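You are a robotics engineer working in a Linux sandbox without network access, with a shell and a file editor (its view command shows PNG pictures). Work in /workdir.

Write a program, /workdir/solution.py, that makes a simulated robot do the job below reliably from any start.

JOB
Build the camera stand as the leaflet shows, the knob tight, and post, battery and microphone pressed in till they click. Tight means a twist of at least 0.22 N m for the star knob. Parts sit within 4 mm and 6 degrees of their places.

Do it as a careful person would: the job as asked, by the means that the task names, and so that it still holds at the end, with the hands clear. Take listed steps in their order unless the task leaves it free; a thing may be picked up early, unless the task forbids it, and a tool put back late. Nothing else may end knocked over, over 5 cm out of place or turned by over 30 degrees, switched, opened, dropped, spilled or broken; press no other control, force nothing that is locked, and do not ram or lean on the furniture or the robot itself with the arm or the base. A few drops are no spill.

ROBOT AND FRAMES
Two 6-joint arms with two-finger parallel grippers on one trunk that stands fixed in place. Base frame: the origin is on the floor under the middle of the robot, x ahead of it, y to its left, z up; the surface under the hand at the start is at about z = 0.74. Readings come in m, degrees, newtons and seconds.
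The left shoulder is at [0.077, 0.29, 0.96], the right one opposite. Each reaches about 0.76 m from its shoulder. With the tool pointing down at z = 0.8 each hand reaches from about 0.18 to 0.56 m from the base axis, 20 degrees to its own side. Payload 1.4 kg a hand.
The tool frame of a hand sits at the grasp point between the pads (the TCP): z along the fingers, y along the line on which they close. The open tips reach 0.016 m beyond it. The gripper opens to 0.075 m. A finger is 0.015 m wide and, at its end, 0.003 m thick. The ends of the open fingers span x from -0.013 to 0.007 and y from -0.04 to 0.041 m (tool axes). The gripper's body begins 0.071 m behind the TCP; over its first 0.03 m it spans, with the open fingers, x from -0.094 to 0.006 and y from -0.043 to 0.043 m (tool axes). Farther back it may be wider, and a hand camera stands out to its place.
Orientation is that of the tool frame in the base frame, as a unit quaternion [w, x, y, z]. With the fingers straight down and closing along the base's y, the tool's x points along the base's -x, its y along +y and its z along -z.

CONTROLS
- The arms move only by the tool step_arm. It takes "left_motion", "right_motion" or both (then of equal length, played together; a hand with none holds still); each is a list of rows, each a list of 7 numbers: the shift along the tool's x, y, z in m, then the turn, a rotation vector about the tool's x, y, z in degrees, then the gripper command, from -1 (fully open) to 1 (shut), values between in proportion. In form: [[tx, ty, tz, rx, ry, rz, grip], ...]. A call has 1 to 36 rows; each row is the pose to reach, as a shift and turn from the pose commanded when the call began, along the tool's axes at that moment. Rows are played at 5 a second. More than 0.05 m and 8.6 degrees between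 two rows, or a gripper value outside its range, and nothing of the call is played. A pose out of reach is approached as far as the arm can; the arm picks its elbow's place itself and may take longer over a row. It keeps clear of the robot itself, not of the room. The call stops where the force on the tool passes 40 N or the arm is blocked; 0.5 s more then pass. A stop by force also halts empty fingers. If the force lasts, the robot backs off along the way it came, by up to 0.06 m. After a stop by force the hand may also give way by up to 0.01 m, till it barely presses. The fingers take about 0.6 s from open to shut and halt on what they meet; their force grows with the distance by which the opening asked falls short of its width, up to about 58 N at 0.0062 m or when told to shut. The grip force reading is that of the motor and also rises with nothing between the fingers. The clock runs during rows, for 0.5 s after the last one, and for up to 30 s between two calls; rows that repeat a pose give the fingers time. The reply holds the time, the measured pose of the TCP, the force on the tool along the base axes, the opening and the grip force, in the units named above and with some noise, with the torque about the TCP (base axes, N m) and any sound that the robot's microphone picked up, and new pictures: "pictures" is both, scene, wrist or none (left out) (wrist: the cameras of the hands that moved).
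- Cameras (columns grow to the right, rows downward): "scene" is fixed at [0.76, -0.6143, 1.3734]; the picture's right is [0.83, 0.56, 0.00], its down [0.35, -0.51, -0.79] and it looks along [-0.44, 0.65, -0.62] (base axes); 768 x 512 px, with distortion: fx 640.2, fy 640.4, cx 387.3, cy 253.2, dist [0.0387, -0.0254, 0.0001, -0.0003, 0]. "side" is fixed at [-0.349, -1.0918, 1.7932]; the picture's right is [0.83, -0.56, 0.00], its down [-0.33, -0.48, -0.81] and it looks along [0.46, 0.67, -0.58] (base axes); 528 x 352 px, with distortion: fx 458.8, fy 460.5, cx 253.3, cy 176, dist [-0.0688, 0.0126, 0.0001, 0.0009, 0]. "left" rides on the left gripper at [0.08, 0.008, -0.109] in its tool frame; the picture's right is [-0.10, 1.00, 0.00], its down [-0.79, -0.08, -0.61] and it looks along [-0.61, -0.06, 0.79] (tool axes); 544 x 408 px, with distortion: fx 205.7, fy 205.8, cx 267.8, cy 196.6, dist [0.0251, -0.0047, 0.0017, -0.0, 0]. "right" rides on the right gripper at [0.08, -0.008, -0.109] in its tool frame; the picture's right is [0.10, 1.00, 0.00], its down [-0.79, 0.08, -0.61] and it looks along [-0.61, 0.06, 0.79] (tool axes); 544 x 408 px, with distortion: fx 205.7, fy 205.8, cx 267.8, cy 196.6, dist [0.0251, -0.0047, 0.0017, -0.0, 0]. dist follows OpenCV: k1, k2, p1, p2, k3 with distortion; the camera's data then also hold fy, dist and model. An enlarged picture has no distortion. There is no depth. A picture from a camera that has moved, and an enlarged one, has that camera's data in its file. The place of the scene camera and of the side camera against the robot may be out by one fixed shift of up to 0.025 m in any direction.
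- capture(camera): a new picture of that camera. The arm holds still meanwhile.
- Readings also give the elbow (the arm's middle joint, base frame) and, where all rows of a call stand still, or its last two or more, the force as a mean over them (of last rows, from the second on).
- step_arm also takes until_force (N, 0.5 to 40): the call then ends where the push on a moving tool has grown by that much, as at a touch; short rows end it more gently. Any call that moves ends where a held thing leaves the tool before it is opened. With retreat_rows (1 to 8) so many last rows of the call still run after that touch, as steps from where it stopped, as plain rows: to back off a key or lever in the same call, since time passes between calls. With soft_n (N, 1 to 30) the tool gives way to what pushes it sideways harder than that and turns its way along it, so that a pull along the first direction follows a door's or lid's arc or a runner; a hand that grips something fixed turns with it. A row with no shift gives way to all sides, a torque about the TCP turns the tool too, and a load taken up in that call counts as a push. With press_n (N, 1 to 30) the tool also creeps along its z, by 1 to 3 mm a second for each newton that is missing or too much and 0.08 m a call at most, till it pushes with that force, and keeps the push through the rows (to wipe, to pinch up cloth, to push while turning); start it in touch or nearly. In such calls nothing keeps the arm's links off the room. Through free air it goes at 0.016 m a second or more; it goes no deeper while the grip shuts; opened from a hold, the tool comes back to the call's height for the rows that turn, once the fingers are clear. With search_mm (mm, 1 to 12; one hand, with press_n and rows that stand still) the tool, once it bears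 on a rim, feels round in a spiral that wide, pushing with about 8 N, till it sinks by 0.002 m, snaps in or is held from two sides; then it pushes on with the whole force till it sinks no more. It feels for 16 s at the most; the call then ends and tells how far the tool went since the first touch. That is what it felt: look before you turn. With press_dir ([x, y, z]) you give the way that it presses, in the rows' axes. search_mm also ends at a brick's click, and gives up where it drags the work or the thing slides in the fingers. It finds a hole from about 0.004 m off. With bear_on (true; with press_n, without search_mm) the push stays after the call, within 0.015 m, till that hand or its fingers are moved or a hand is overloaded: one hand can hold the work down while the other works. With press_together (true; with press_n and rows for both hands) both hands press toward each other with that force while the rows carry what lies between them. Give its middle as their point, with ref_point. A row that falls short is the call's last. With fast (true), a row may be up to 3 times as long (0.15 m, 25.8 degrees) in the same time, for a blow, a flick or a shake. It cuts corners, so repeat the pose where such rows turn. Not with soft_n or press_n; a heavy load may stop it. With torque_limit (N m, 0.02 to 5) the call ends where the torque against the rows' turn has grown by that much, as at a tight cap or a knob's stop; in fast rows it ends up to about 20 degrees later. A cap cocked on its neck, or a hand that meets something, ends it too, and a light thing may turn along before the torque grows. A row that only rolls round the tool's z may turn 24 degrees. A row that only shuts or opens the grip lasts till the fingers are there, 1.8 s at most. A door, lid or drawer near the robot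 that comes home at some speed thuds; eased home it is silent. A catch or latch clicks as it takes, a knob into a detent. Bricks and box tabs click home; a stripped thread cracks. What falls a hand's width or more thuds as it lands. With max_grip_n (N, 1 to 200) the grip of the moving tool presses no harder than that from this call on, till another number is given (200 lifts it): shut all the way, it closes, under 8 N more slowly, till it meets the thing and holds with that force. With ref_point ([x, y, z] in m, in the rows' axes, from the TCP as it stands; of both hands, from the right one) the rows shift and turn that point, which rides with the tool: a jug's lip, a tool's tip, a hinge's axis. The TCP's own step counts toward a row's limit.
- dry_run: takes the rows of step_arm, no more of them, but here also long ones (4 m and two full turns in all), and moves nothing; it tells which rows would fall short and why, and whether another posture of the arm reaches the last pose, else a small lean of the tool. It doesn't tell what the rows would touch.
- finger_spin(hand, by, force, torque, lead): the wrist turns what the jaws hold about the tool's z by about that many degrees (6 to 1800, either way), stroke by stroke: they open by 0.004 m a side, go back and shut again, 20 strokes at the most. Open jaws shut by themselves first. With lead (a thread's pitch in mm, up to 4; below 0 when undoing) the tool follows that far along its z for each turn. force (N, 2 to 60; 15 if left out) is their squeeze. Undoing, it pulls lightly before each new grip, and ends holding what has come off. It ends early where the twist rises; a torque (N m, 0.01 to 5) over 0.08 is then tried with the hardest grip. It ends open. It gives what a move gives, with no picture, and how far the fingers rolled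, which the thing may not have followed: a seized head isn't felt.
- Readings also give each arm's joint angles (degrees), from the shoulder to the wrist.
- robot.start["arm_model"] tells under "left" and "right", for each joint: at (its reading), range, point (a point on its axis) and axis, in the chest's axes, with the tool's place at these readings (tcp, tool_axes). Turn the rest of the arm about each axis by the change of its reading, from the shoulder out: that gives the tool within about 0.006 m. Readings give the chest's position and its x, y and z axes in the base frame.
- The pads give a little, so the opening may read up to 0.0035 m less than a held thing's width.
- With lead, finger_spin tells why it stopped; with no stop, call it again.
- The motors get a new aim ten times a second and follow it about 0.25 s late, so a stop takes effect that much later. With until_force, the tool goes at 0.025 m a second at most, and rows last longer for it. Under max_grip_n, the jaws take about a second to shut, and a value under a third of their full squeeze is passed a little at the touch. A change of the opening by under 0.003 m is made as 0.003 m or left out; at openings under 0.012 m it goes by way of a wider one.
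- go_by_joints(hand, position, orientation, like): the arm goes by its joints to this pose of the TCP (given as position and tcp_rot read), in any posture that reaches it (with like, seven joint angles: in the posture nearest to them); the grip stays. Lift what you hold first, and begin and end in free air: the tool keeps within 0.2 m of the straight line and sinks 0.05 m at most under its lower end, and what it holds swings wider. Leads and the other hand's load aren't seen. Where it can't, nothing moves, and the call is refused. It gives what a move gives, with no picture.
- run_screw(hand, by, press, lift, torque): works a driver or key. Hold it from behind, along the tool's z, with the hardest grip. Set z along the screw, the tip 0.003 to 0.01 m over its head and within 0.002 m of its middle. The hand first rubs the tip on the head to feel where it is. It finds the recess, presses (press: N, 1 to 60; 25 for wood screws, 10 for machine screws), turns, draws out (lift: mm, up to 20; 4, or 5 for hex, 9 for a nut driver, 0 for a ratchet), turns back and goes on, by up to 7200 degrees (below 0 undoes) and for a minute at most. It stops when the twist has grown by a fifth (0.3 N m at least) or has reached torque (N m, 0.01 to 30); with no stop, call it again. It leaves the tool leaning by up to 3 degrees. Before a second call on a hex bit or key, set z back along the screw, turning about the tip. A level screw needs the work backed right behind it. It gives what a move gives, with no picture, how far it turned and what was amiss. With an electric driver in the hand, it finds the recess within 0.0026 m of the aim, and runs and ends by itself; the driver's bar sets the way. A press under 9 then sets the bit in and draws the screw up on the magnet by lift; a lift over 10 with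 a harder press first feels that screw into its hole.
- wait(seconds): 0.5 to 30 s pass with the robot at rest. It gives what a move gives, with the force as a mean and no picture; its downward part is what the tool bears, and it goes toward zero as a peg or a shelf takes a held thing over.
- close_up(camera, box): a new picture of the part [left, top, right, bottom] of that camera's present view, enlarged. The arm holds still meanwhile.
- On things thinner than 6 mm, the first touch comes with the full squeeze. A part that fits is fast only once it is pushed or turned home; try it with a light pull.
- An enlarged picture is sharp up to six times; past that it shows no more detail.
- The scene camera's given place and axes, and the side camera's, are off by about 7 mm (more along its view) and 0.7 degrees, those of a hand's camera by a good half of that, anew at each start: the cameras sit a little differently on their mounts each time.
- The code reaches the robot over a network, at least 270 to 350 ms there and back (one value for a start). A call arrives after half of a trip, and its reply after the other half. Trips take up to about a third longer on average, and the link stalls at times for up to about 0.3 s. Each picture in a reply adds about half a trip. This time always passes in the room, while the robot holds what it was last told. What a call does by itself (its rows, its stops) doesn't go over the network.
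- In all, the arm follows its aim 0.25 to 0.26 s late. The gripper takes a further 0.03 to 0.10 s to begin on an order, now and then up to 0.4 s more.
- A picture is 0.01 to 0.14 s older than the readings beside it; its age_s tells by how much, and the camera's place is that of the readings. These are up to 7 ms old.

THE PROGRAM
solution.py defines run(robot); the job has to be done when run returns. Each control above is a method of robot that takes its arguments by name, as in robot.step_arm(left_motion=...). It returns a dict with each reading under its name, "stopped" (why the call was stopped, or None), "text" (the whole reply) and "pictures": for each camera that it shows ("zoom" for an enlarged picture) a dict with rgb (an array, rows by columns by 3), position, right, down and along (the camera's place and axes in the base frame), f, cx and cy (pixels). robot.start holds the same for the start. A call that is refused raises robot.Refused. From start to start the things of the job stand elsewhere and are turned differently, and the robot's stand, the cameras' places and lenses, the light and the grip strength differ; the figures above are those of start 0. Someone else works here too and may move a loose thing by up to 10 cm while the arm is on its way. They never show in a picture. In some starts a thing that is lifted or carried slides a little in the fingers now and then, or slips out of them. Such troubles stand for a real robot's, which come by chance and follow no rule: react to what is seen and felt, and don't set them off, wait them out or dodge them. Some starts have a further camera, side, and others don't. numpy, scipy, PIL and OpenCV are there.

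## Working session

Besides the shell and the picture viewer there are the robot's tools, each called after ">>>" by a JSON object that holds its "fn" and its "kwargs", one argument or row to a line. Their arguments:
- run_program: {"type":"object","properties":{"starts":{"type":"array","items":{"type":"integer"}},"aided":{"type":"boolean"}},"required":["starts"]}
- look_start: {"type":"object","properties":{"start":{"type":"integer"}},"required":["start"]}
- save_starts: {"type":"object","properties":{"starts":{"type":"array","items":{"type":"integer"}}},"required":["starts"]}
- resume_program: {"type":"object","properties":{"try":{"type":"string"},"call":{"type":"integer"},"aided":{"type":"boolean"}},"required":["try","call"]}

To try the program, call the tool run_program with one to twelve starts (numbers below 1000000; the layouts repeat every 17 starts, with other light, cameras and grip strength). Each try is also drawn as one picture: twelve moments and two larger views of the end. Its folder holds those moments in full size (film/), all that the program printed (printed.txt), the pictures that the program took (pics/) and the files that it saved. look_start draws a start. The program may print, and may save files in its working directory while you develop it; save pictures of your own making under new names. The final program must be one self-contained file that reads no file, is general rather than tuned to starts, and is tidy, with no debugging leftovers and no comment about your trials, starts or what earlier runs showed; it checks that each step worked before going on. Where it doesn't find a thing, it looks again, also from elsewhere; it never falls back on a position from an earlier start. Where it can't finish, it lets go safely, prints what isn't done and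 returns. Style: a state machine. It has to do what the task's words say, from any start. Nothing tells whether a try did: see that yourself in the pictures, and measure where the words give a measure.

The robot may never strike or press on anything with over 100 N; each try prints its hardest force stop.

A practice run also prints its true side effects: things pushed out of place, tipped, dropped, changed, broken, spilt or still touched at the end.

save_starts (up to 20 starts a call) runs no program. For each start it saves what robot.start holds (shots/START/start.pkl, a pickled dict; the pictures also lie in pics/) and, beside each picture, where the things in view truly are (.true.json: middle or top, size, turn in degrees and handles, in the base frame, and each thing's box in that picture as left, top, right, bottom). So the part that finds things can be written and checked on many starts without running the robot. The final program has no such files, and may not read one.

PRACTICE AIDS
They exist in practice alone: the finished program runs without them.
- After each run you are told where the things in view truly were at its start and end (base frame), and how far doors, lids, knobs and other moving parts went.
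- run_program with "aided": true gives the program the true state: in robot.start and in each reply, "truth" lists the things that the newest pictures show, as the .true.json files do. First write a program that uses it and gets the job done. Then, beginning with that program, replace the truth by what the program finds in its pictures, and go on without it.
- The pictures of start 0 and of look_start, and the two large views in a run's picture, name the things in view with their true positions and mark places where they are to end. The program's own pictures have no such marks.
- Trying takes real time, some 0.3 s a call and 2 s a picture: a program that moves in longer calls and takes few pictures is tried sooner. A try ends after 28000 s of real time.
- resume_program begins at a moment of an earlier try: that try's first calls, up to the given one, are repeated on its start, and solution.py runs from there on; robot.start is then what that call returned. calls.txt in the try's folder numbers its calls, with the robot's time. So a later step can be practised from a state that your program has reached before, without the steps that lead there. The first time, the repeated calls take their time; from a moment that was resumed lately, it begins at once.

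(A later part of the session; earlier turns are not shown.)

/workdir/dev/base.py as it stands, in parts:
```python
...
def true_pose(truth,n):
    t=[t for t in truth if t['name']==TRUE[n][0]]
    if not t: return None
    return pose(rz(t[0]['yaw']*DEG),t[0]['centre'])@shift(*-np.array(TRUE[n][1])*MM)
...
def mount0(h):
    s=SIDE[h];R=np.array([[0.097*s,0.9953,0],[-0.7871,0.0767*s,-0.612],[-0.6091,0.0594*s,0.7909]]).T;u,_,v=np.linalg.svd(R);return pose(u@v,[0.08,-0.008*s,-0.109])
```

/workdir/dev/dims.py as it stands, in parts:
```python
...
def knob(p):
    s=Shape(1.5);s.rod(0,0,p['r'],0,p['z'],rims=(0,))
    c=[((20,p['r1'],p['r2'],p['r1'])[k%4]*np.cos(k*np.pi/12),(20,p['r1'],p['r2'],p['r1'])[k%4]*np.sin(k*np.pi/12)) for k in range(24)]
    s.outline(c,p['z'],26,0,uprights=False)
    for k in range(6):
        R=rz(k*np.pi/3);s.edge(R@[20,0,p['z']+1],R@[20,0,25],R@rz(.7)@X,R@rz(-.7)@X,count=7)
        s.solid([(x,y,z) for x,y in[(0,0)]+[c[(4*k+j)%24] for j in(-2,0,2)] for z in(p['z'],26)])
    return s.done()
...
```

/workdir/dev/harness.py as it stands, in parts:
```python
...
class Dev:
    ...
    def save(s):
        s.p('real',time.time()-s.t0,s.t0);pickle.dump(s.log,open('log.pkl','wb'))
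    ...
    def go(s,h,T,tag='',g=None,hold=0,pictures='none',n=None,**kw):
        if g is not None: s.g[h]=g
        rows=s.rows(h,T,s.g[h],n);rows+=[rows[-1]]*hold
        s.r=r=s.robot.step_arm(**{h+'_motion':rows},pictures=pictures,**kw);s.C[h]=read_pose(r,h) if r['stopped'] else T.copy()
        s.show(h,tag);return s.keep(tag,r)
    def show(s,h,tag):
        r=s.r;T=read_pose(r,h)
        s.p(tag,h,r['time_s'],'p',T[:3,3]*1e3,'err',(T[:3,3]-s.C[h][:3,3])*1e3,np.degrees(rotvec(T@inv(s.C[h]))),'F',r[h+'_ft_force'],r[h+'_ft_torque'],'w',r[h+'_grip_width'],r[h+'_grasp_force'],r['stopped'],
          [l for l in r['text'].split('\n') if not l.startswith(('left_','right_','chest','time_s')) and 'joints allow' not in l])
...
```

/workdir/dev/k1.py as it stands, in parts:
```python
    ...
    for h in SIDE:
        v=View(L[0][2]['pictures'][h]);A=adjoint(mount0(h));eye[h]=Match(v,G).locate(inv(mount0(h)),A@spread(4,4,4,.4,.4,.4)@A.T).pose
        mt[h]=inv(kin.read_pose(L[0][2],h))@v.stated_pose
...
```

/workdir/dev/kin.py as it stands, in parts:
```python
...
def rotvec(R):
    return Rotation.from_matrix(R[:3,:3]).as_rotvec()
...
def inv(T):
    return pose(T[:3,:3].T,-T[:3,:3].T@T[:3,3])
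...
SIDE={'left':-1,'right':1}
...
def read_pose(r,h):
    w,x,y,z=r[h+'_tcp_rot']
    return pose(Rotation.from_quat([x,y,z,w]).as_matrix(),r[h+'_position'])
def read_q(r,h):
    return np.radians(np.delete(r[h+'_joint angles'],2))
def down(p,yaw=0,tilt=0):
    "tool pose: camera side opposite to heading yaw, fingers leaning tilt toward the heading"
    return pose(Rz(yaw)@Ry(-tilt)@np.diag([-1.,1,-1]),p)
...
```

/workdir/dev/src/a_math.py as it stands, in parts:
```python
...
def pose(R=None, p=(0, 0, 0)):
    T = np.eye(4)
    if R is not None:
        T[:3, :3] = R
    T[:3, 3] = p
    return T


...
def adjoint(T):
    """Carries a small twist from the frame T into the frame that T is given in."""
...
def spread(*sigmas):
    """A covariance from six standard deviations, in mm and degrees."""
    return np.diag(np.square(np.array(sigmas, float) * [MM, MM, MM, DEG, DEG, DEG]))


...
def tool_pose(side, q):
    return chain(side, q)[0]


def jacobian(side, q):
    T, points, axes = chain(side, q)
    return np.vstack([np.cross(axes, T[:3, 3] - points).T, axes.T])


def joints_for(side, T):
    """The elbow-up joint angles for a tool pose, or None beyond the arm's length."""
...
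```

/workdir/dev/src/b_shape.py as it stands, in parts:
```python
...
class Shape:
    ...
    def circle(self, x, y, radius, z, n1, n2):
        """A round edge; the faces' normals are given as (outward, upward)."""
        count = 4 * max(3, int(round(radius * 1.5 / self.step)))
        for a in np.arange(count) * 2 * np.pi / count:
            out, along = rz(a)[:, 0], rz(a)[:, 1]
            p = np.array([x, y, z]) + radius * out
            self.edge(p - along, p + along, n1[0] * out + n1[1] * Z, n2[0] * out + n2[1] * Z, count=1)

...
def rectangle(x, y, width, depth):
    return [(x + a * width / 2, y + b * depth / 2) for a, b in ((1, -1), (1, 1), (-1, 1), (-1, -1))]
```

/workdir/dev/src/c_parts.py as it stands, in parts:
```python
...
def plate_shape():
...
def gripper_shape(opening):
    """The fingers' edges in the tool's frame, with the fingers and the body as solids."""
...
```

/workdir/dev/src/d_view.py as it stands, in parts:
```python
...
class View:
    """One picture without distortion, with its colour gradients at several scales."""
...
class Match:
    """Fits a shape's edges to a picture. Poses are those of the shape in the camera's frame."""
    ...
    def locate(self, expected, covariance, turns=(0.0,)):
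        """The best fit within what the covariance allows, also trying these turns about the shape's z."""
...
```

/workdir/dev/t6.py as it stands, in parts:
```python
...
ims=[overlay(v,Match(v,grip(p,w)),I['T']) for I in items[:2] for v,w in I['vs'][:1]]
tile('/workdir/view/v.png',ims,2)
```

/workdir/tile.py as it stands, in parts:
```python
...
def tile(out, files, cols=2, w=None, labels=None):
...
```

```bash
cd /workdir/dev; export OMP_NUM_THREADS=1 OPENBLAS_NUM_THREADS=1; cat > k3.py <<'E'
from base import *
import kin
import matplotlib;matplotlib.use('Agg');import matplotlib.pyplot as plt
L=pickle.load(open('/workdir/runs/006_start0/log.pkl','rb'));W=true_pose(L[0][2]['truth'],'plate');sh=plate_shape();G=gripper_shape(.075)
fig,ax=plt.subplots(4,6,figsize=(20,11));out={}
for n,h in enumerate(('right','left')):
    v=View(L[0][2]['pictures'][h]);A=adjoint(mount0(h));eye=Match(v,G).locate(inv(mount0(h)),A@spread(4,4,4,.4,.4,.4)@A.T).pose
    qc=[];qr=[];qp=[];qt=[];T0=None;pr=[]
    for i,(tag,C,r) in enumerate(L):
        if tag=='step '+h:
            v=View(L[i+1][2]['pictures']['zoom']);qc.append(joints_for(h,C[h]));qr.append(np.radians(np.delete(r[h+'_joint angles'],2)));qp.append(joints_for(h,v.stated_pose@inv(mount0(h))))
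            pr.append(np.array(r[h+'_position'])-(v.stated_pose@inv(mount0(h)))[:3,3])
            m=Match(v,sh,[(G,eye,.002)])
            f=m.locate(inv(v.stated_pose)@W,spread(10,10,10,3,3,3));qt.append(joints_for(h,W@inv(f.pose)@eye))
    qc,qr,qp,qt=[np.array(a)/DEG for a in(qc,qr,qp,qt)];out[h]=qc,qr,qp,qt
    print(h,'read-pic',(qr-qp).mean(0),(qr-qp).std(0),'pos',np.mean(pr,0)*1e3,np.std(pr,0)*1e3,'true-pic',(qt-qp).std(0))
    for j in range(6):
        ax[2*n,j].plot(qc[:,j],qr[:,j]-qc[:,j],'.-');ax[2*n,j].grid();ax[2*n+1,j].plot(qp[:,j],qt[:,j]-qp[:,j],'.-');ax[2*n+1,j].grid()
plt.tight_layout();plt.savefig('/workdir/view/v.png',dpi=80);pickle.dump(out,open('fr.pkl','wb'))
E
python3 k3.py
```

```text
Traceback (most recent call last):
  File "/workdir/dev/k3.py", line 3, in <module>
    import matplotlib;matplotlib.use('Agg');import matplotlib.pyplot as plt
    ^^^^^^^^^^^^^^^^^
ModuleNotFoundError: No module named 'matplotlib'
```

```bash
cd /workdir/dev; export OMP_NUM_THREADS=1 OPENBLAS_NUM_THREADS=1; cat >> base.py <<'E'
def plot(x,y,w=300,h=200,label=''):
    im=np.full((h,w,3),255,np.uint8);x=np.array(x,float);y=np.array(y,float)
    u=10+(x-x.min())/(np.ptp(x)+1e-9)*(w-20);v=h-14-(y-y.min())/(np.ptp(y)+1e-9)*(h-34)
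    P=np.c_[u,v].round().astype(np.int32);cv2.polylines(im,[P],False,(120,120,255),1,cv2.LINE_AA)
    for p in P: cv2.circle(im,tuple(map(int,p)),2,(0,0,0),-1)
    cv2.putText(im,f'{label} y {y.min():.2f}..{y.max():.2f} x {np.ptp(x):.2f}',(25,12),0,.4,(200,0,0),1,cv2.LINE_AA);cv2.rectangle(im,(0,0),(w-1,h-1),(0,0,0))
    return im
E
python3 - <<'E'
s=open('k3.py').read()
s=s.replace("import matplotlib;matplotlib.use('Agg');import matplotlib.pyplot as plt\n","").replace("fig,ax=plt.subplots(4,6,figsize=(20,11));","ims=[];")
s=s[:s.index("    for j in range(6):")]+"""    ims+=[plot(qc[:,j],qr[:,j]-qc[:,j],label=f'read-cmd J{j+1}') for j in range(6)]+[plot(qp[:,j],qt[:,j]-qp[:,j],label=f'true-pic J{j+1}') for j in range(6)]
tile('/workdir/view/v.png',ims,6);pickle.dump(out,open('fr.pkl','wb'))
"""
open('k3.py','w').write(s)
E
python3 k3.py
```

```text
right read-pic [-0.12  0.02 -0.04 -0.07 -0.03 -0.14] [0.03 0.04 0.05 0.05 0.04 0.03] pos [ 0.88 -0.53  0.11] [0.16 0.18 0.19] true-pic [0.1  0.05 0.07 0.06 0.06 0.03]
left read-pic [-0.06 -0.03 -0.09  0.06  0.08  0.  ] [0.06 0.05 0.08 0.06 0.04 0.05] pos [0.66 0.44 0.65] [0.33 0.35 0.33] true-pic [0.11 0.07 0.14 0.1  0.05 0.04]
```

View /workdir/view/v.png

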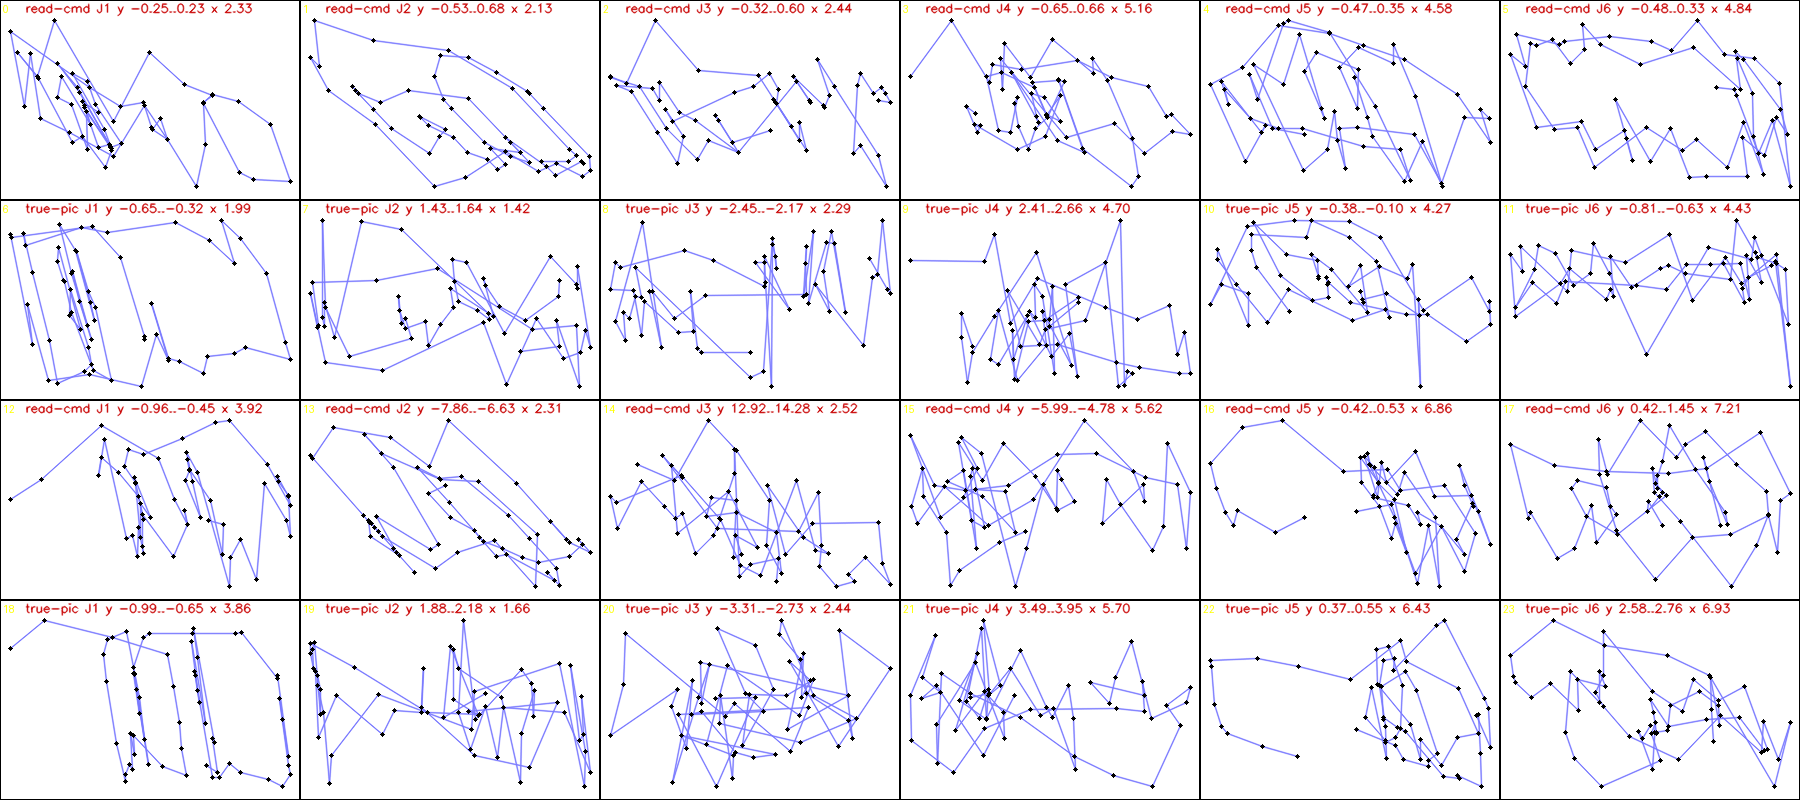

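```bash
cd /workdir/dev; export OMP_NUM_THREADS=1 OPENBLAS_NUM_THREADS=1; grep -v '^step' ../runs/006_start0/log.txt | cut -c1-420; cat > k4.py <<'E'
from base import *
import kin
for run in ('004_start8','004_start5'):
  L=pickle.load(open(f'/workdir/runs/{run}/log.pkl','rb'))
  for h in SIDE:
    A=[];Bb=[];Cc=[];Dd=[]
    for i,(tag,C,r) in enumerate(L):
        if h in r.get('pictures',{}) and h+'_position' in r:
            Tp=View(r['pictures'][h]).stated_pose@inv(mount0(h));Tq=tool_pose(h,np.radians(np.delete(r[h+'_joint angles'],2)))
            d=np.array(r[h+'_position'])-Tp[:3,3];A.append(d*1e3);Bb.append(Tp[:3,:3].T@d*1e3);Cc.append((np.array(r[h+'_position'])-Tq[:3,3])*1e3);Dd.append(rotvec(inv(Tp)@Tq)/DEG)
    print(run,h,len(A),'base',np.mean(A,0),np.std(A,0),'tool',np.mean(Bb,0),np.std(Bb,0),'pos-fk',np.mean(Cc,0),np.std(Cc,0),'rot',np.mean(Dd,0),np.std(Dd,0))
print(L[5][2]['text'][:1500])
zs=set()
for s in range(17):
    t=json.load(open(f'/workdir/shots/{s}/pics/000_scene.true.json')) if 0 else None
E
python3 k4.py
```

```text
 left 1.6 p [251.2 268.8 999.7] err [ 1.2 -1.2 -0.3] [0.23 0.11 0.01] F [3.2, -0.2, 2.0] [0.04, 0.06, -0.03] w 0.075 0.0 None []
 right 3.2 p [ 251.1 -299.6 1000.2] err [1.1 0.4 0.2] [-0.46  0.34 -0.02] F [0.5, -0.1, -0.1] [-0.02, 0.0, -0.04] w 0.075 0.2 None []
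 right 5.4 p [427.1 -86.7 931.6] err [-2.9 -2.7  1.6] [-0.18  0.06 -0.64] F [2.6, 1.2, 0.5] [-0.05, 0.0, -0.05] w 0.075 0.1 None []
 right 6.6 p [431.3 -85.  862.5] err [ 1.3 -1.   2.5] [-0.06 -0.38 -0.55] F [-0.3, 0.6, 1.1] [-0.09, 0.03, -0.03] w 0.075 0.1 None []
 right 106.7 p [428.7 -85.4 926. ] err [-1.3 -1.4 -4. ] [ 0.19  0.29 -0.35] F [-0.3, -0.3, -1.4] [0.05, -0.04, 0.02] w 0.075 0.0 None []
 right 108.9 p [ 252.8 -299.1  999.7] err [ 2.8  0.9 -0.3] [ 0.12 -0.46 -0.11] F [1.7, 0.8, 1.2] [0.01, -0.09, -0.05] w 0.075 0.0 None []
 left 111.8 p [421.7 -67.  935.4] err [-8.3 17.   5.4] [-0.16  0.36  1.93] F [-1.8, 1.5, 0.0] [-0.04, -0.02, 0.01] w 0.075 0.1 None ["left hand out of reach, approached as far as the arm can: row 9 (row 9: the arm can't take that pose from this posture; short by 0.02 m and 2.0 degrees)"]
 left 113.0 p [420.7 -68.5 861.1] err [-9.3 15.5  1.1] [0.14 0.5  1.84] F [1.2, -1.6, 0.2] [0.01, 0.06, -0.02] w 0.075 0.1 None []
 left 213.9 p [421.1 -65.6 933. ] err [-8.9 18.4  3. ] [-0.12  0.44  1.78] F [-4.3, 4.1, -1.2] [0.02, 0.03, -0.05] w 0.075 0.0 None []
 left 216.6 p [ 234.3  281.1 1005.6] err [-15.7  11.1   5.6] [0.72 0.34 1.76] F [2.7, -0.6, 0.7] [0.04, -0.03, 0.04] w 0.075 0.0 None []
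real 272.9969038963318 1798365704.3543322
004_start8 left 18 base [0.54 0.41 0.84] [0.15 0.19 0.09] tool [-0.61  0.47 -0.73] [0.21 0.19 0.16] pos-fk [-0.    0.09 -0.04] [0.23 0.22 0.22] rot [ 0.04 -0.02 -0.04] [0.05 0.04 0.06]
004_start8 right 18 base [-0.02 -1.73  0.89] [0.42 0.44 0.28] tool [ 0.95 -1.16 -1.25] [0.55 0.3  0.23] pos-fk [ 0.02 -0.    0.02] [0.19 0.27 0.25] rot [0.   0.02 0.03] [0.05 0.05 0.03]
004_start5 left 18 base [-0.16 -0.09  0.38] [0.27 0.24 0.1 ] tool [-0.06  0.06 -0.34] [0.34 0.23 0.16] pos-fk [ 0.04 -0.02  0.12] [0.23 0.23 0.2 ] rot [ 0.    0.1  -0.11] [0.09 0.07 0.05]
004_start5 right 18 base [-0.46  0.75 -0.15] [0.19 0.15 0.13] tool [0.14 0.65 0.18] [0.52 0.28 0.21] pos-fk [ 0.03 -0.05 -0.02] [0.13 0.28 0.26] rot [-0.06  0.09 -0.03] [0.08 0.06 0.05]
3.97 times; it has an f, cx and cy of its own
```

```bash
cd /workdir/dev; export OMP_NUM_THREADS=1 OPENBLAS_NUM_THREADS=1; cat > k5.py <<'E'
from base import *
qc,qr,qp,qt=pickle.load(open('fr.pkl','rb'))['right']
ims=[]
for j in range(6):
    e=qc[1:,j]-qp[:-1,j];dq=np.diff(qp[:,j]);dc=np.diff(qc[:,j]);o=np.argsort(e)
    ims.append(plot(e[o],dq[o],450,300,f'dq vs e J{j+1}'))
    A=np.c_[np.ones(len(e)),e,dc,np.sign(dc)];x=np.linalg.lstsq(A,dq,rcond=None)[0];print(j,x,(dq-A@x).std().round(3),dq.std().round(3))
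tile('/workdir/view/v.png',ims,3)
print(np.c_[qc[:25,0]-qc[0,0],qp[:25,0]-qc[0,0],qc[:25,2]-qc[0,2],qp[:25,2]-qc[0,2],qc[:25,3]-qc[0,3],qp[:25,3]-qc[0,3]].T)
E
python3 k5.py
```

```text
0 [0.05 0.59 0.06 0.01] 0.059 0.172
1 [-0.02  0.32  0.09 -0.02] 0.083 0.164
2 [ 0.08  0.51  0.37 -0.05] 0.135 0.225
3 [ 0.03  0.75 -0.07 -0.05] 0.16 0.421
4 [-0.03  0.67  0.13 -0.06] 0.106 0.411
5 [ 0.05  0.49  0.42 -0.09] 0.098 0.404
[[ 0.   -0.07 -0.26 -0.52 -1.18 -1.06 -1.01 -0.92 -0.68 -0.31 -0.06  0.14  0.08  0.01  0.14  0.37  0.45  0.43  0.73  0.85  1.16  0.99  0.73  0.5   0.43]
 [ 0.02  0.02 -0.15 -0.35 -0.93 -0.93 -0.77 -0.81 -0.66 -0.37 -0.    0.11  0.19  0.07  0.19  0.26  0.44  0.46  0.66  0.74  1.05  1.02  0.88  0.7   0.56]
 [ 0.    0.11  0.06  0.03 -0.04 -0.15 -0.18 -0.21 -0.15  0.07  0.   -0.38 -0.53 -0.43 -0.47 -0.48 -0.73 -0.59 -0.6  -0.71 -1.21 -1.59 -1.73 -1.9  -1.9 ]
 [ 0.12  0.27  0.29  0.23  0.19  0.15  0.07 -0.32 -0.2  -0.25 -0.18 -0.07 -0.16 -0.23 -0.38 -0.33 -0.41 -0.39 -0.4  -0.39 -1.21 -1.47 -1.65 -1.67 -1.58]
 [ 0.   -0.15  0.05  0.1  -0.01  0.79  1.29  1.56  1.32  1.1   0.48  0.21  0.44  0.65  0.77  0.72  0.81  0.99  1.12  1.34  1.65  1.54  1.06  1.31  1.57]
 [ 0.04 -0.13 -0.14 -0.03  0.04  0.42  1.13  1.7   1.22  1.29  0.81  0.48  0.36  0.49  0.97  0.73  0.72  0.76  0.99  1.25  1.83  1.83  1.34  1.34  1.39]]
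```

```bash
cd /workdir/dev; export OMP_NUM_THREADS=1 OPENBLAS_NUM_THREADS=1; cat > k6.py <<'E'
from base import *
qc,qr,qp,qt=pickle.load(open('fr.pkl','rb'))['right']
P=lambda Q:np.array([rz(-Q[0,0]*DEG)@tool_pose('right',q*DEG)[:3,3]*1e3 for q in Q])
pc,pp=P(qc),np.array([rz(-qc[0,0]*DEG)@tool_pose('right',q*DEG)[:3,3]*1e3 for q in qp])
print('err',(pp-pc).mean(0),(pp-pc).std(0),'steps',np.diff(pc,axis=0).std(0))
E=qc[1:]-qp[:-1];dq=np.diff(qp,axis=0);dc=np.diff(qc,axis=0)
A=np.c_[np.ones(len(E)),E,dc]
x=np.linalg.lstsq(A,dq,rcond=None)[0];print(x.T,(dq-A@x).std(0))
E=pc[1:]-pp[:-1];dq=np.diff(pp,axis=0);dc=np.diff(pc,axis=0);A=np.c_[np.ones(len(E)),E,dc]
x=np.linalg.lstsq(A,dq,rcond=None)[0];print(x.T,(dq-A@x).std(0))
print((pc-pc[0])[:24].T.round(1));print((pp-pc[0])[:24].T.round(1))
E
python3 k6.py
```

```text
err [-0.95  0.77 -0.13] [0.99 1.04 2.1 ] steps [1.78 2.23 1.73]
[[ 0.06  0.57 -0.03  0.08  0.06  0.12 -0.02  0.15  0.04 -0.13 -0.11 -0.12  0.03]
 [-0.04 -0.12  0.36  0.04  0.09 -0.06 -0.13 -0.03 -0.08 -0.1  -0.13  0.07  0.11]
 [ 0.07  0.08 -0.04  0.47 -0.16  0.08 -0.06 -0.04  0.12  0.36  0.29 -0.11  0.14]
 [ 0.01 -0.1   0.07 -0.02  0.73 -0.06 -0.04 -0.02 -0.23 -0.37 -0.2   0.04  0.01]
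 [ 0.01  0.22 -0.05  0.09  0.05  0.66  0.01 -0.34  0.14  0.02 -0.04  0.05 -0.04]
 [ 0.08  0.19  0.01  0.11  0.11  0.23  0.55 -0.03  0.07 -0.05 -0.15 -0.24  0.14]] [0.05 0.07 0.12 0.14 0.1  0.1 ]
[[-0.53  0.57 -0.05 -0.04  0.15  0.05 -0.1 ]
 [ 0.42 -0.09  0.45  0.02  0.18  0.3  -0.  ]
 [-0.01  0.07  0.11  0.31  0.   -0.15  0.13]] [0.61 0.46 0.59]
[[  0.   -0.3  -1.   -1.    0.5  -1.4  -2.4  -2.7  -2.   -2.1   0.7   3.4   2.6   0.8   0.   -0.1   0.8  -1.1  -1.8  -2.2  -0.1   2.6   5.5   5.7]
 [  0.   -0.9  -2.5  -5.7 -11.3 -11.1  -9.6  -8.2  -6.8  -2.7  -0.3   0.   -1.   -0.2   1.4   1.6   2.5   3.2   6.5   9.4   9.5   7.6   5.3   3.6]
 [  0.   -1.9  -2.2  -1.7   1.8   5.4   9.3  12.5  12.1  11.6  11.3  10.8   8.1   5.9   3.8   2.1   2.2   0.1  -0.4   0.1   4.8   7.4   8.4  10.8]]
[[-0.3 -0.8 -0.9 -1.2 -1.3 -2.3 -4.  -3.7 -1.8 -1.8 -0.1  0.7  1.7  1.1 -1.  -0.3 -0.1 -0.6 -1.7 -3.  -0.9  0.6  3.7  3.8]
 [ 0.1  0.2 -1.  -3.5 -9.  -8.9 -7.7 -7.7 -6.8 -3.6  0.1  0.1 -0.1 -0.   1.6  1.3  2.7  2.7  5.6  8.2  9.5  8.3  6.7  5.4]
 [ 1.7 -0.4 -0.4 -0.9 -0.6  0.9  4.4  8.1 10.1 10.1 10.1 10.  10.   8.1  4.9  4.   3.3  2.2  1.5  1.1  4.5  6.2  7.3  7.4]]
```

```bash
cd /workdir
cat > solution.py <<'E'
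import sys
sys.path.insert(0,'/workdir/dev')
from harness import *
import base as B
def run(robot):
    d=Dev(robot);tr={t['name']:t for t in robot.start['truth']};c=np.array(tr['stand plate']['centre'])
    h='right';d.go('left',down([0.25,0.27,1.0],0,0.1))
    def qs(tag):
        q=np.delete(d.r[h+'_joint angles'],2);qc=np.degrees(B.joints_for(h,d.C[h]));J=B.jacobian(h,np.radians(q))
        d.p('   dq',q-qc,'tau',J.T@np.r_[d.r[h+'_ft_force'],d.r[h+'_ft_torque']])
    for tilt in (0,0.6):
        at=lambda z:down([c[0]-0.02,c[1]-0.02,z],0.55,tilt)
        d.go(h,at(0.85),g=1);d.go(h,at(0.775),hold=2);qs('')
        for z in (0.76,0.75,0.735,0.72):
            d.go(h,at(z),f'push {tilt} {z}',hold=4,n=4);qs('')
            if d.r['stopped']: break
        d.go(h,at(0.80));d.go(h,at(0.772),hold=2)
        for f in (8,25):
            T=d.C[h].copy()
            d.go(h,T,f'press {tilt} {f}',hold=19,press_n=f,press_dir=[float(x) for x in T[:3,:3].T@[0,0,-1]]);qs('')
            r=d.r=robot.wait(seconds=0.5);d.show(h,'after');d.C[h]=read_pose(r,h)
            d.go(h,at(0.80),'up');d.go(h,at(0.772),hold=2)
        d.go(h,at(0.85))
    at=lambda x,z:down([x,c[1]-0.02,z],0.0,0.1)
    d.go(h,at(c[0]-0.095,0.85));d.go(h,at(c[0]-0.095,0.761))
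    for x in (-0.08,-0.07,-0.06,-0.05,-0.04):
        r=d.go(h,at(c[0]+x,0.761),'shove',n=5,hold=3,pictures='scene');d.p([t for t in r['truth'] if t['name']=='stand plate'])
    d.go(h,at(c[0]-0.09,0.761));d.go(h,at(c[0]-0.09,0.9))
    d.save()
E
```

```text
(no output)
```

>>> {"fn": "run_program", "kwargs": {
  "starts": [0],
  "aided": true
}}

```text
start 0: the program ran to its end; ended at 82 s after 43 calls; force stops 3, the hardest at 40 N; side effects: none; picture: runs/007_start0/film.png
truly, at the start (base frame, m): stand plate middle [0.41, -0.084, 0.76], turned -85.0 degrees; ring lamp middle [0.597, -0.044, 0.75], turned -113.0 degrees; square spacer middle [0.385, 0.208, 0.754], turned 133.0 degrees; camera arm middle [0.279, 0.049, 0.75], turned 87.0 degrees; video camera middle [0.366, -0.29, 0.78], turned 11.0 degrees; square post middle [0.539, 0.217, 0.838], turned -59.0 degrees; star knob middle [0.438, 0.076, 0.753], turned -103.0 degrees; camera battery middle [0.591, -0.193, 0.75], turned 155.0 degrees; microphone middle [0.255, 0.173, 0.75], turned -16.0 degrees; post block middle [0.511, 0.2, 0.757], turned -59.0 degrees; swap box lid flap middle [0.44, -0.398, 0.741], turned to 0.0 degrees (shut 90.0, open 0.0); swap box left lid wing middle [0.324, -0.501, 0.741], turned to 0.0 degrees (shut 90.0, open 0.0)
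truly, at the end (base frame, m): stand plate middle [0.397, -0.133, 0.76], turned -84.0 degrees; ring lamp middle [0.597, -0.044, 0.75], turned -113.0 degrees; square spacer middle [0.385, 0.208, 0.754], turned 133.0 degrees; camera arm middle [0.279, 0.049, 0.75], turned 87.0 degrees; video camera middle [0.366, -0.29, 0.78], turned 11.0 degrees; square post middle [0.539, 0.217, 0.838], turned -59.0 degrees; star knob middle [0.438, 0.076, 0.753], turned -103.0 degrees; camera battery middle [0.591, -0.193, 0.75], turned 155.0 degrees; microphone middle [0.255, 0.173, 0.75], turned -16.0 degrees; swap box lid flap middle [0.44, -0.398, 0.741], turned to 0.0 degrees (shut 90.0, open 0.0); post block middle [0.511, 0.2, 0.757], turned -59.0 degrees; swap box left lid wing middle [0.324, -0.501, 0.741], turned to 0.0 degrees (shut 90.0, open 0.0); swap box lid middle [0.44, -0.504, 0.741], turned to 0.0 degrees (shut 90.0, open 0.0)
truly, parts that move: swap box lid flap turns from 90 (shut) to 0 (open) degrees: 0 at the start, 0 to 0 on the way, 0 at the end; swap box left lid wing turns from 90 (shut) to 0 (open) degrees: 0 at the start, 0 to 0 on the way, 0 at the end; swap box lid turns from 90 (shut) to 0 (open) degrees: 0 at the start, 0 to 0 on the way, 0 at the end; swap box right lid wing turns from 90 (shut) to 0 (open) degrees: 0 at the start, 0 to 0 on the way, 0 at the end
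```

```bash
cd /workdir; grep -v '^ right\|^ left' runs/007_start0/log.txt | cut -c1-480
```

```text
   dq [-0.19 -0.52 -0.06  0.18 -0.1   0.12] tau [ 0.05 -0.05  0.11  0.14 -0.1   0.02]
push 0 0.76 right 7.3 p [ 391.8 -103.7  768.1] err [1.8 0.3 8.1] [ 0.31 -0.27 -0.3 ] F [-0.7, 0.1, 3.8] [0.04, -0.07, -0.01] w 0.0 42.4 None []
   dq [-0.19 -0.99 -0.3   0.99 -0.1   0.12] tau [ 0.16 -1.36 -0.53  0.21 -0.07  0.03]
push 0 0.75 right 9.7 p [ 391.9 -103.7  767.3] err [ 1.9  0.3 17.3] [ 0.31 -0.27 -0.3 ] F [-0.2, -0.7, 6.7] [0.05, -0.07, 0.0] w 0.0 42.7 None []
   dq [-0.19 -2.13 -0.61  2.44 -0.1   0.12] tau [-0.19 -2.43 -1.04  0.33  0.08 -0.02]
push 0 0.735 right 12.1 p [ 391.6 -103.6  766.6] err [ 1.6  0.4 31.6] [ 0.31 -0.27 -0.19] F [-3.4, -1.6, 12.6] [0.06, -0.08, 0.0] w 0.0 41.9 None []
   dq [-0.09 -3.99 -0.91  4.6  -0.1   0.12] tau [ 0.14 -3.98 -0.87  1.34 -0.07  0.02]
push 0 0.72 right 14.5 p [ 391.7 -103.8  765.6] err [ 1.7  0.2 45.6] [ 0.   0.  -0.3] F [-3.2, -2.6, 20.6] [0.07, -0.12, 0.01] w 0.0 42.8 None []
   dq [-0.19 -5.64 -1.52  7.16  0.    0.12] tau [-0.23 -6.87 -2.14  1.75  0.11 -0.03]
press 0 8 right 21.9 p [ 392.  -103.3  767.1] err [ 2.   0.7 -4.9] [ 0.2  -0.3  -0.19] F [-1.5, -1.8, 9.9] [0.0, -0.08, -0.06] w 0.0 42.6 None []
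   dq [-0.09  0.64  0.1  -1.04  0.    0.12] tau [-0.36 -3.26 -0.95  0.89  0.18  0.03]
after right 23.2 p [ 392.  -103.3  767.1] err [ 2.   0.7 -4.9] [ 0.2  -0.3  -0.19] F [-1.5, -0.8, 9.0] [0.04, -0.04, -0.01] w 0.0 42.1 None []
up right 24.2 p [ 386.4 -106.4  774.2] err [ -3.6  -2.4 -25.8] [-0.47  0.82 -0.05] F [1.4, 0.6, -1.3] [0.0, 0.0, -0.04] w 0.0 42.6 None []
press 0 25 right 30.5 p [ 389.7 -104.1  765.1] err [-0.3 -0.1 -6.9] [-0.2   0.3  -0.05] F [-3.5, -1.6, 24.6] [0.09, -0.12, -0.01] w 0.0 42.6 None []
   dq [ 0.01  1.14 -0.3  -0.44  0.    0.02] tau [ 0.15 -8.35 -2.88  1.89 -0.07  0.03]
after right 31.8 p [ 389.7 -104.1  765.1] err [-0.3 -0.1 -6.9] [-0.2   0.3  -0.05] F [-3.2, -2.6, 24.0] [0.08, -0.13, 0.04] w 0.0 43.0 None []
up right 32.8 p [ 389.8 -104.2  767.3] err [ -0.2  -0.2 -32.7] [-0.2   0.3  -0.05] F [1.6, 0.9, 10.1] [0.0, -0.01, -0.04] w 0.0 42.8 None []
   dq [ 0.05  0.    0.13 -0.19 -0.01 -0.04] tau [ 0.57 -0.13 -0.24 -0.09 -0.23  0.02]
push 0.6 0.76 right 40.9 p [ 394.7 -101.4  771.7] err [ 4.7  2.6 11.7] [ 1.02 -1.53  0.  ] F [-4.4, -1.9, 8.8] [-0.02, 0.01, -0.01] w 0.0 0.2 None ['stops so far: 1, the hardest at 40 N']
   dq [-0.17 -1.89  0.18 -0.12 -0.27 -0.12] tau [ 0.23 -2.33 -0.18  0.13 -0.1   0.03]
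push 0.6 0.75 right 43.3 p [ 397.1 -100.   770.8] err [ 7.1  4.  20.8] [ 1.37 -1.95  0.09] F [-6.2, -4.7, 16.2] [-0.08, 0.12, -0.03] w 0.0 0.0 None ['stops so far: 1, the hardest at 40 N']
   dq [-0.17 -3.57  0.01  1.13 -0.37 -0.12] tau [-0.37 -4.42 -0.68  0.07  0.14 -0.01]
push 0.6 0.735 right 44.7 p [400.3 -98.2 772.6] err [0. 0. 0.] [0. 0. 0.] F [0.7, 0.7, 1.1] [-0.07, 0.03, -0.02] w 0.0 0.1 stopped in row 3 (right hand): the force on the tool passed its limit at 40 N (the readings are from after the stop); the commanded pose is now the measured one ['stops so far: 2, the hardest at 40 N', 'stopped in row 3 (right hand): the force on the tool passed its limit at 40 N (the readings are from after the stop); the commanded pose is now the measur
   dq [-0.08  0.05  0.    0.05 -0.14 -0.1 ] tau [ 0.08 -0.53 -0.63 -0.27  0.01 -0.  ]
press 0.6 8 right 51.9 p [ 394.7 -100.9  771.6] err [ 4.7  3.1 -0.4] [ 0.93 -1.33  0.13] F [-4.8, -2.7, 9.4] [-0.06, 0.12, -0.01] w 0.0 0.0 None ['stops so far: 2, the hardest at 40 N']
   dq [ 0.03  0.52  0.32 -2.47 -0.17 -0.02] tau [ 0.04 -2.3   0.1   0.35 -0.04  0.03]
after right 53.2 p [ 394.7 -100.8  771.6] err [ 4.7  3.2 -0.4] [ 0.93 -1.33  0.13] F [-4.1, -3.3, 10.4] [-0.04, 0.11, 0.01] w 0.0 0.0 None ['stops so far: 2, the hardest at 40 N']
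up right 54.3 p [ 381.9 -109.8  780.2] err [ -8.1  -5.8 -19.8] [-1.44  2.38 -0.03] F [-1.6, -0.7, -1.2] [0.02, -0.04, -0.04] w 0.0 0.0 None ['stops so far: 2, the hardest at 40 N']
press 0.6 25 right 58.6 p [398.1 -99.9 772.4] err [0. 0. 0.] [0. 0. 0.] F [0.1, 0.3, 0.7] [-0.05, 0.03, 0.01] w 0.0 0.1 stopped in row 11 (right hand): the force on the tool passed its limit at 40 N (the readings are from after the stop); the commanded pose is now the measured one ['stops so far: 3, the hardest at 40 N', 'stopped in row 11 (right hand): the force on the tool passed its limit at 40 N (the readings are from after the stop); the commanded pose is now the measure
   dq [-0.03 -0.01  0.09 -0.03  0.08 -0.03] tau [ 0.09 -0.25 -0.23 -0.08 -0.02 -0.02]
after right 59.9 p [398.2 -99.9 772.5] err [0.1 0.  0.1] [0. 0. 0.] F [0.2, 0.2, 1.1] [-0.05, 0.08, -0.04] w 0.0 0.0 None ['stops so far: 3, the hardest at 40 N']
up right 60.9 p [ 387.3 -106.4  794.2] err [-2.7 -2.4 -5.8] [-0.19  0.24 -0.08] F [0.5, -0.1, -1.2] [0.06, -0.07, -0.03] w 0.0 0.2 None ['stops so far: 3, the hardest at 40 N']
shove right 69.1 p [ 318.1 -107.2  767.6] err [-11.9  -3.2   6.6] [-0.7   2.18  0.19] F [-4.2, -0.3, 6.8] [0.0, -0.06, -0.03] w 0.0 0.0 None ['stops so far: 3, the hardest at 40 N']
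[{'name': 'stand plate', 'centre': [0.397, -0.133, 0.76], 'size': [0.2, 0.14, 0.04], 'yaw': -84.0, 'tilt': 0, 'foot_top_z': [0.74, 0.78]}]
shove right 71.6 p [ 319.3 -107.7  767.4] err [-20.7  -3.7   6.4] [-0.71  4.13  0.42] F [-4.0, -0.5, 5.5] [-0.05, 0.08, 0.0] w 0.0 0.1 None ['stops so far: 3, the hardest at 40 N']
[{'name': 'stand plate', 'centre': [0.397, -0.133, 0.76], 'size': [0.2, 0.14, 0.04], 'yaw': -84.0, 'tilt': 0, 'foot_top_z': [0.74, 0.78]}]
shove right 74.2 p [ 324.7 -107.7  767.5] err [-25.3  -3.7   6.5] [-0.71  5.16  0.42] F [-5.1, -1.0, 6.0] [0.0, 0.13, -0.02] w 0.0 0.0 None ['stops so far: 3, the hardest at 40 N']
[{'name': 'stand plate', 'centre': [0.397, -0.133, 0.76], 'size': [0.2, 0.14, 0.04], 'yaw': -84.0, 'tilt': 0, 'foot_top_z': [0.74, 0.78]}]
shove right 76.8 p [ 333.8 -107.5  767.8] err [-26.2  -3.5   6.8] [-0.82  5.39  0.42] F [-4.0, 0.1, 6.5] [0.03, 0.11, -0.02] w 0.0 0.0 None ['stops so far: 3, the hardest at 40 N']
[{'name': 'stand plate', 'centre': [0.397, -0.133, 0.76], 'size': [0.2, 0.14, 0.04], 'yaw': -84.0, 'tilt': 0, 'foot_top_z': [0.74, 0.78]}]
shove right 79.3 p [ 343.9 -107.6  767.6] err [-26.1  -3.6   6.6] [-0.83  5.39  0.53] F [-4.1, -0.8, 7.0] [0.0, 0.07, -0.01] w 0.0 0.1 None ['stops so far: 3, the hardest at 40 N']
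[{'name': 'stand plate', 'centre': [0.397, -0.133, 0.76], 'size': [0.2, 0.14, 0.04], 'yaw': -84.0, 'tilt': 0, 'foot_top_z': [0.74, 0.78]}]
real 102.91291975975037 1798366197.5034912
```

```bash
cd /workdir; grep '^ right' runs/007_start0/log.txt | cut -c1-330; grep 'press' runs/007_start0/calls.txt | cut -c1-200 | head -3; python3 - <<'E'
import pickle
L=pickle.load(open('runs/007_start0/log.pkl','rb'))
for tag,C,r in L:
    if tag.startswith('press 0 8'): print(r['text']); print([k for k in r])
E
```

```text
 right 3.3 p [ 389.5 -106.2  851.7] err [-0.5 -2.2  1.7] [-0.06  0.22 -0.55] F [-4.5, -3.0, -1.2] [-0.05, -0.04, -0.01] w 0.0 42.4 None []
 right 4.9 p [ 391.3 -104.4  778.4] err [ 1.3 -0.4  3.4] [ 0.28 -0.16 -0.3 ] F [-0.5, -0.1, 0.4] [0.06, 0.04, -0.01] w 0.0 42.6 None []
 right 15.7 p [ 384.5 -107.8  793.5] err [-5.5 -3.8 -6.5] [-0.74  1.34 -0.19] F [-0.7, 0.5, -0.2] [0.06, -0.03, 0.0] w 0.0 42.7 None []
 right 17.1 p [ 392.5 -103.1  774.3] err [2.5 0.9 2.3] [ 0.34 -0.38 -0.19] F [1.3, 1.5, 0.2] [-0.04, 0.03, 0.01] w 0.0 42.3 None []
 right 25.6 p [ 389.6 -103.9  767.7] err [-0.4  0.1 -4.3] [ 0.03 -0.11 -0.08] F [0.3, -0.5, 7.2] [0.06, -0.06, -0.01] w 0.0 42.6 None []
 right 34.1 p [ 389.5 -104.   765.3] err [-0.5  0.  -6.7] [-0.2   0.3  -0.05] F [-3.4, -3.2, 22.2] [0.08, -0.11, -0.01] w 0.0 41.7 None []
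 right 35.4 p [ 383.8 -107.9  789.3] err [ -6.2  -3.9 -60.7] [-0.81  1.2  -0.05] F [-0.5, -0.4, -1.9] [-0.02, -0.06, -0.03] w 0.0 42.1 None []
 right 37.2 p [ 388.3 -104.3  792.9] err [ -1.7  -0.3 -57.1] [-0.32  0.43  0.15] F [2.2, 2.1, 0.4] [0.0, 0.04, 0.01] w 0.0 42.6 None []
 right 38.5 p [ 395.  -101.4  772.6] err [0. 0. 0.] [0. 0. 0.] F [-0.2, 1.5, 0.2] [-0.05, 0.04, 0.03] w 0.0 0.5 stopped in row 3 (right hand): the force on the tool passed its limit at 40 N (the readings are from after the stop); the commanded pose is now the measured one ['stops so far: 1, the hardest at 40 N', 'stopped in row 
 right 45.7 p [ 387.4 -105.   794.9] err [-2.6 -1.  -5.1] [-0.18  0.36  0.17] F [0.6, 1.0, -0.1] [0.02, -0.06, 0.01] w 0.0 0.1 None ['stops so far: 2, the hardest at 40 N']
 right 47.1 p [ 390.3 -103.3  773.8] err [0.3 0.7 1.8] [ 0.26 -0.27  0.14] F [0.4, -0.3, 0.5] [-0.02, 0.02, 0.01] w 0.0 0.0 None ['stops so far: 2, the hardest at 40 N']
 right 55.7 p [ 388.7 -105.   771.5] err [-1.3 -1.  -0.5] [-0.22  0.61  0.06] F [-3.5, -1.5, 9.0] [-0.1, 0.15, -0.01] w 0.0 0.0 None ['stops so far: 2, the hardest at 40 N']
 right 62.3 p [ 389.6 -104.3  772.3] err [-0.4 -0.3  0.3] [ 0.15 -0.3   0.1 ] F [-0.6, -1.1, 1.1] [-0.03, 0.06, 0.04] w 0.0 0.1 None ['stops so far: 3, the hardest at 40 N']
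 right 63.5 p [ 388.1 -105.   845.6] err [-1.9 -1.  -4.4] [-0.05  0.02  0.07] F [0.6, 0.2, -1.1] [0.05, -0.04, 0.04] w 0.0 0.0 None ['stops so far: 3, the hardest at 40 N']
 right 65.5 p [ 313.7 -106.9  848. ] err [-1.3 -2.9 -2. ] [-0.34 -0.12 -0.02] F [0.2, -0.5, -0.3] [-0.04, -0.06, 0.02] w 0.0 0.0 None ['stops so far: 3, the hardest at 40 N']
 right 66.7 p [ 316.  -105.6  767.4] err [ 1.  -1.6  6.4] [-0.34 -0.12 -0.13] F [0.6, -0.6, 10.1] [0.02, -0.08, -0.06] w 0.0 0.1 None ['stops so far: 3, the hardest at 40 N']
 right 80.7 p [ 337.9 -103.6  769.2] err [17.9  0.4  8.2] [ 0.26 -3.33 -0.56] F [4.2, -0.7, 6.1] [0.01, 0.07, 0.04] w 0.0 0.2 None ['stops so far: 3, the hardest at 40 N']
 right 82.3 p [ 319.3 -107.8  894.6] err [-0.7 -3.8 -5.4] [-1.03 -0.   -0.05] F [-0.7, -0.2, -1.9] [-0.04, -0.04, -0.01] w 0.0 0.2 None ['stops so far: 3, the hardest at 40 N']
time_s: 21.9
left_position: [0.2513, 0.2695, 0.9993]
left_tcp_rot: [0.051, -0.003, 0.999, 0.002]
left_ft_force: [0.0, -0.9, 1.4]
left_mean force: [0.97, -0.59, 0.59]
left_ft_torque: [0.03, 0.01, 0.06]
left_grip_width: 0.075
left_grasp_force: 0.0
left_joint angles: [8.1, -12.7, 0.0, 110.7, 76.2, 91.0, 8.3]
left_elbow: [0.022, 0.3051, 1.2168]
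right_position: [0.392, -0.1033, 0.7671]
right_tcp_rot: [0.003, -0.27, 0.963, 0.001]
right_ft_force: [-1.5, -1.8, 9.9]
right_mean force: [-0.6, -0.77, 7.41]
right_ft_torque: [0.0, -0.08, -0.06]
right_grip_width: 0.0
right_grasp_force: 42.6
right_joint angles: [30.7, 47.1, 0.0, 88.3, 44.3, 90.0, -0.6]
right_elbow: [0.2431, -0.1911, 1.14]
right joints allow a turn about the tool's z of: [120.0, -120.0]
chest position: [-0.0002, -0.0, 0.96]
chest axes: [[1.0, 0.0, 0.0001], [0.0, 1.0, 0.0], [-0.0001, 0.0, 1.0]]
['stopped', 'text', 'time_s', 'left_position', 'left_tcp_rot', 'left_ft_force', 'left_mean force', 'left_ft_torque', 'left_grip_width', 'left_grasp_force', 'left_joint angles', 'left_elbow', 'right_position', 'right_tcp_rot', 'right_ft_force', 'right_mean force', 'right_ft_torque', 'right_grip_width', 'right_grasp_force', 'right_joint angles', 'right_elbow', "right joints allow a turn about the tool's z of", 'chest position', 'chest axes', 'truth', 'pictures']
```

View /workdir/runs/007_start0/film.png

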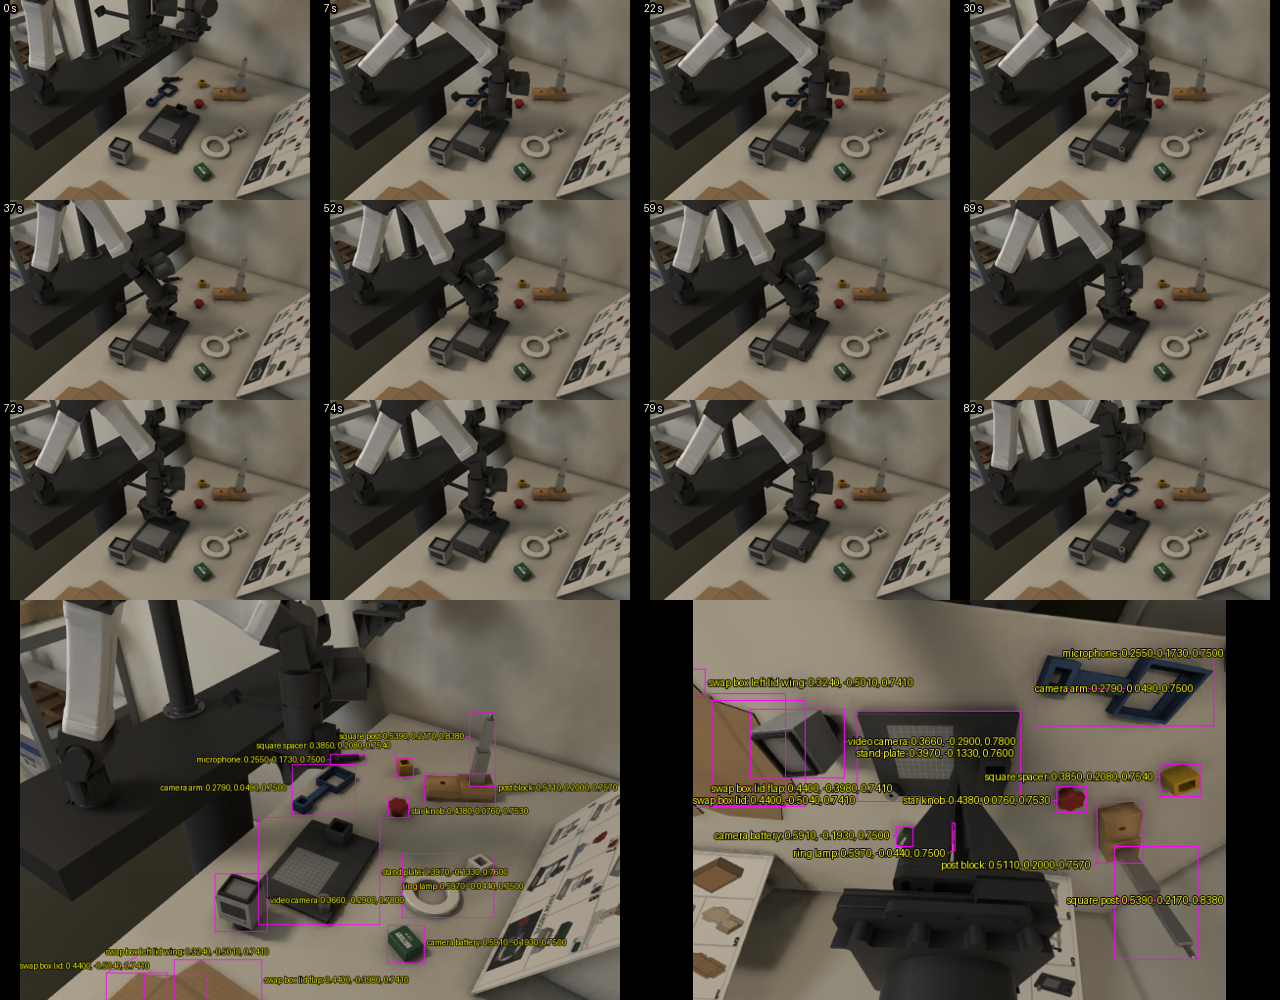

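```bash
cd /workdir
ls runs/002_start8/pics runs/003_start8/pics | head -60; ls view pics
```

```text
runs/002_start8/pics:
000_left.json
000_left.png
000_right.json
000_right.png
000_scene.json
000_scene.png
000_side.json
000_side.png
001_zoom.json
001_zoom.png
002_zoom.json
002_zoom.png
003_zoom.json
003_zoom.png
004_zoom.json
004_zoom.png
005_zoom.json
005_zoom.png
006_zoom.json
006_zoom.png
007_zoom.json
007_zoom.png
008_zoom.json
008_zoom.png
010_zoom.json
010_zoom.png
011_zoom.json
011_zoom.png
012_zoom.json
012_zoom.png
013_zoom.json
013_zoom.png
014_zoom.json
014_zoom.png
015_zoom.json
015_zoom.png

runs/003_start8/pics:
000_left.json
000_left.png
000_right.json
000_right.png
000_scene.json
000_scene.png
000_side.json
000_side.png
pics:

view:
lamp.png
leaf.png
microphone.png
parts.png
plate.png
scenes_a.png
scenes_b.png
scenes_c.png
v.png
w.png
```

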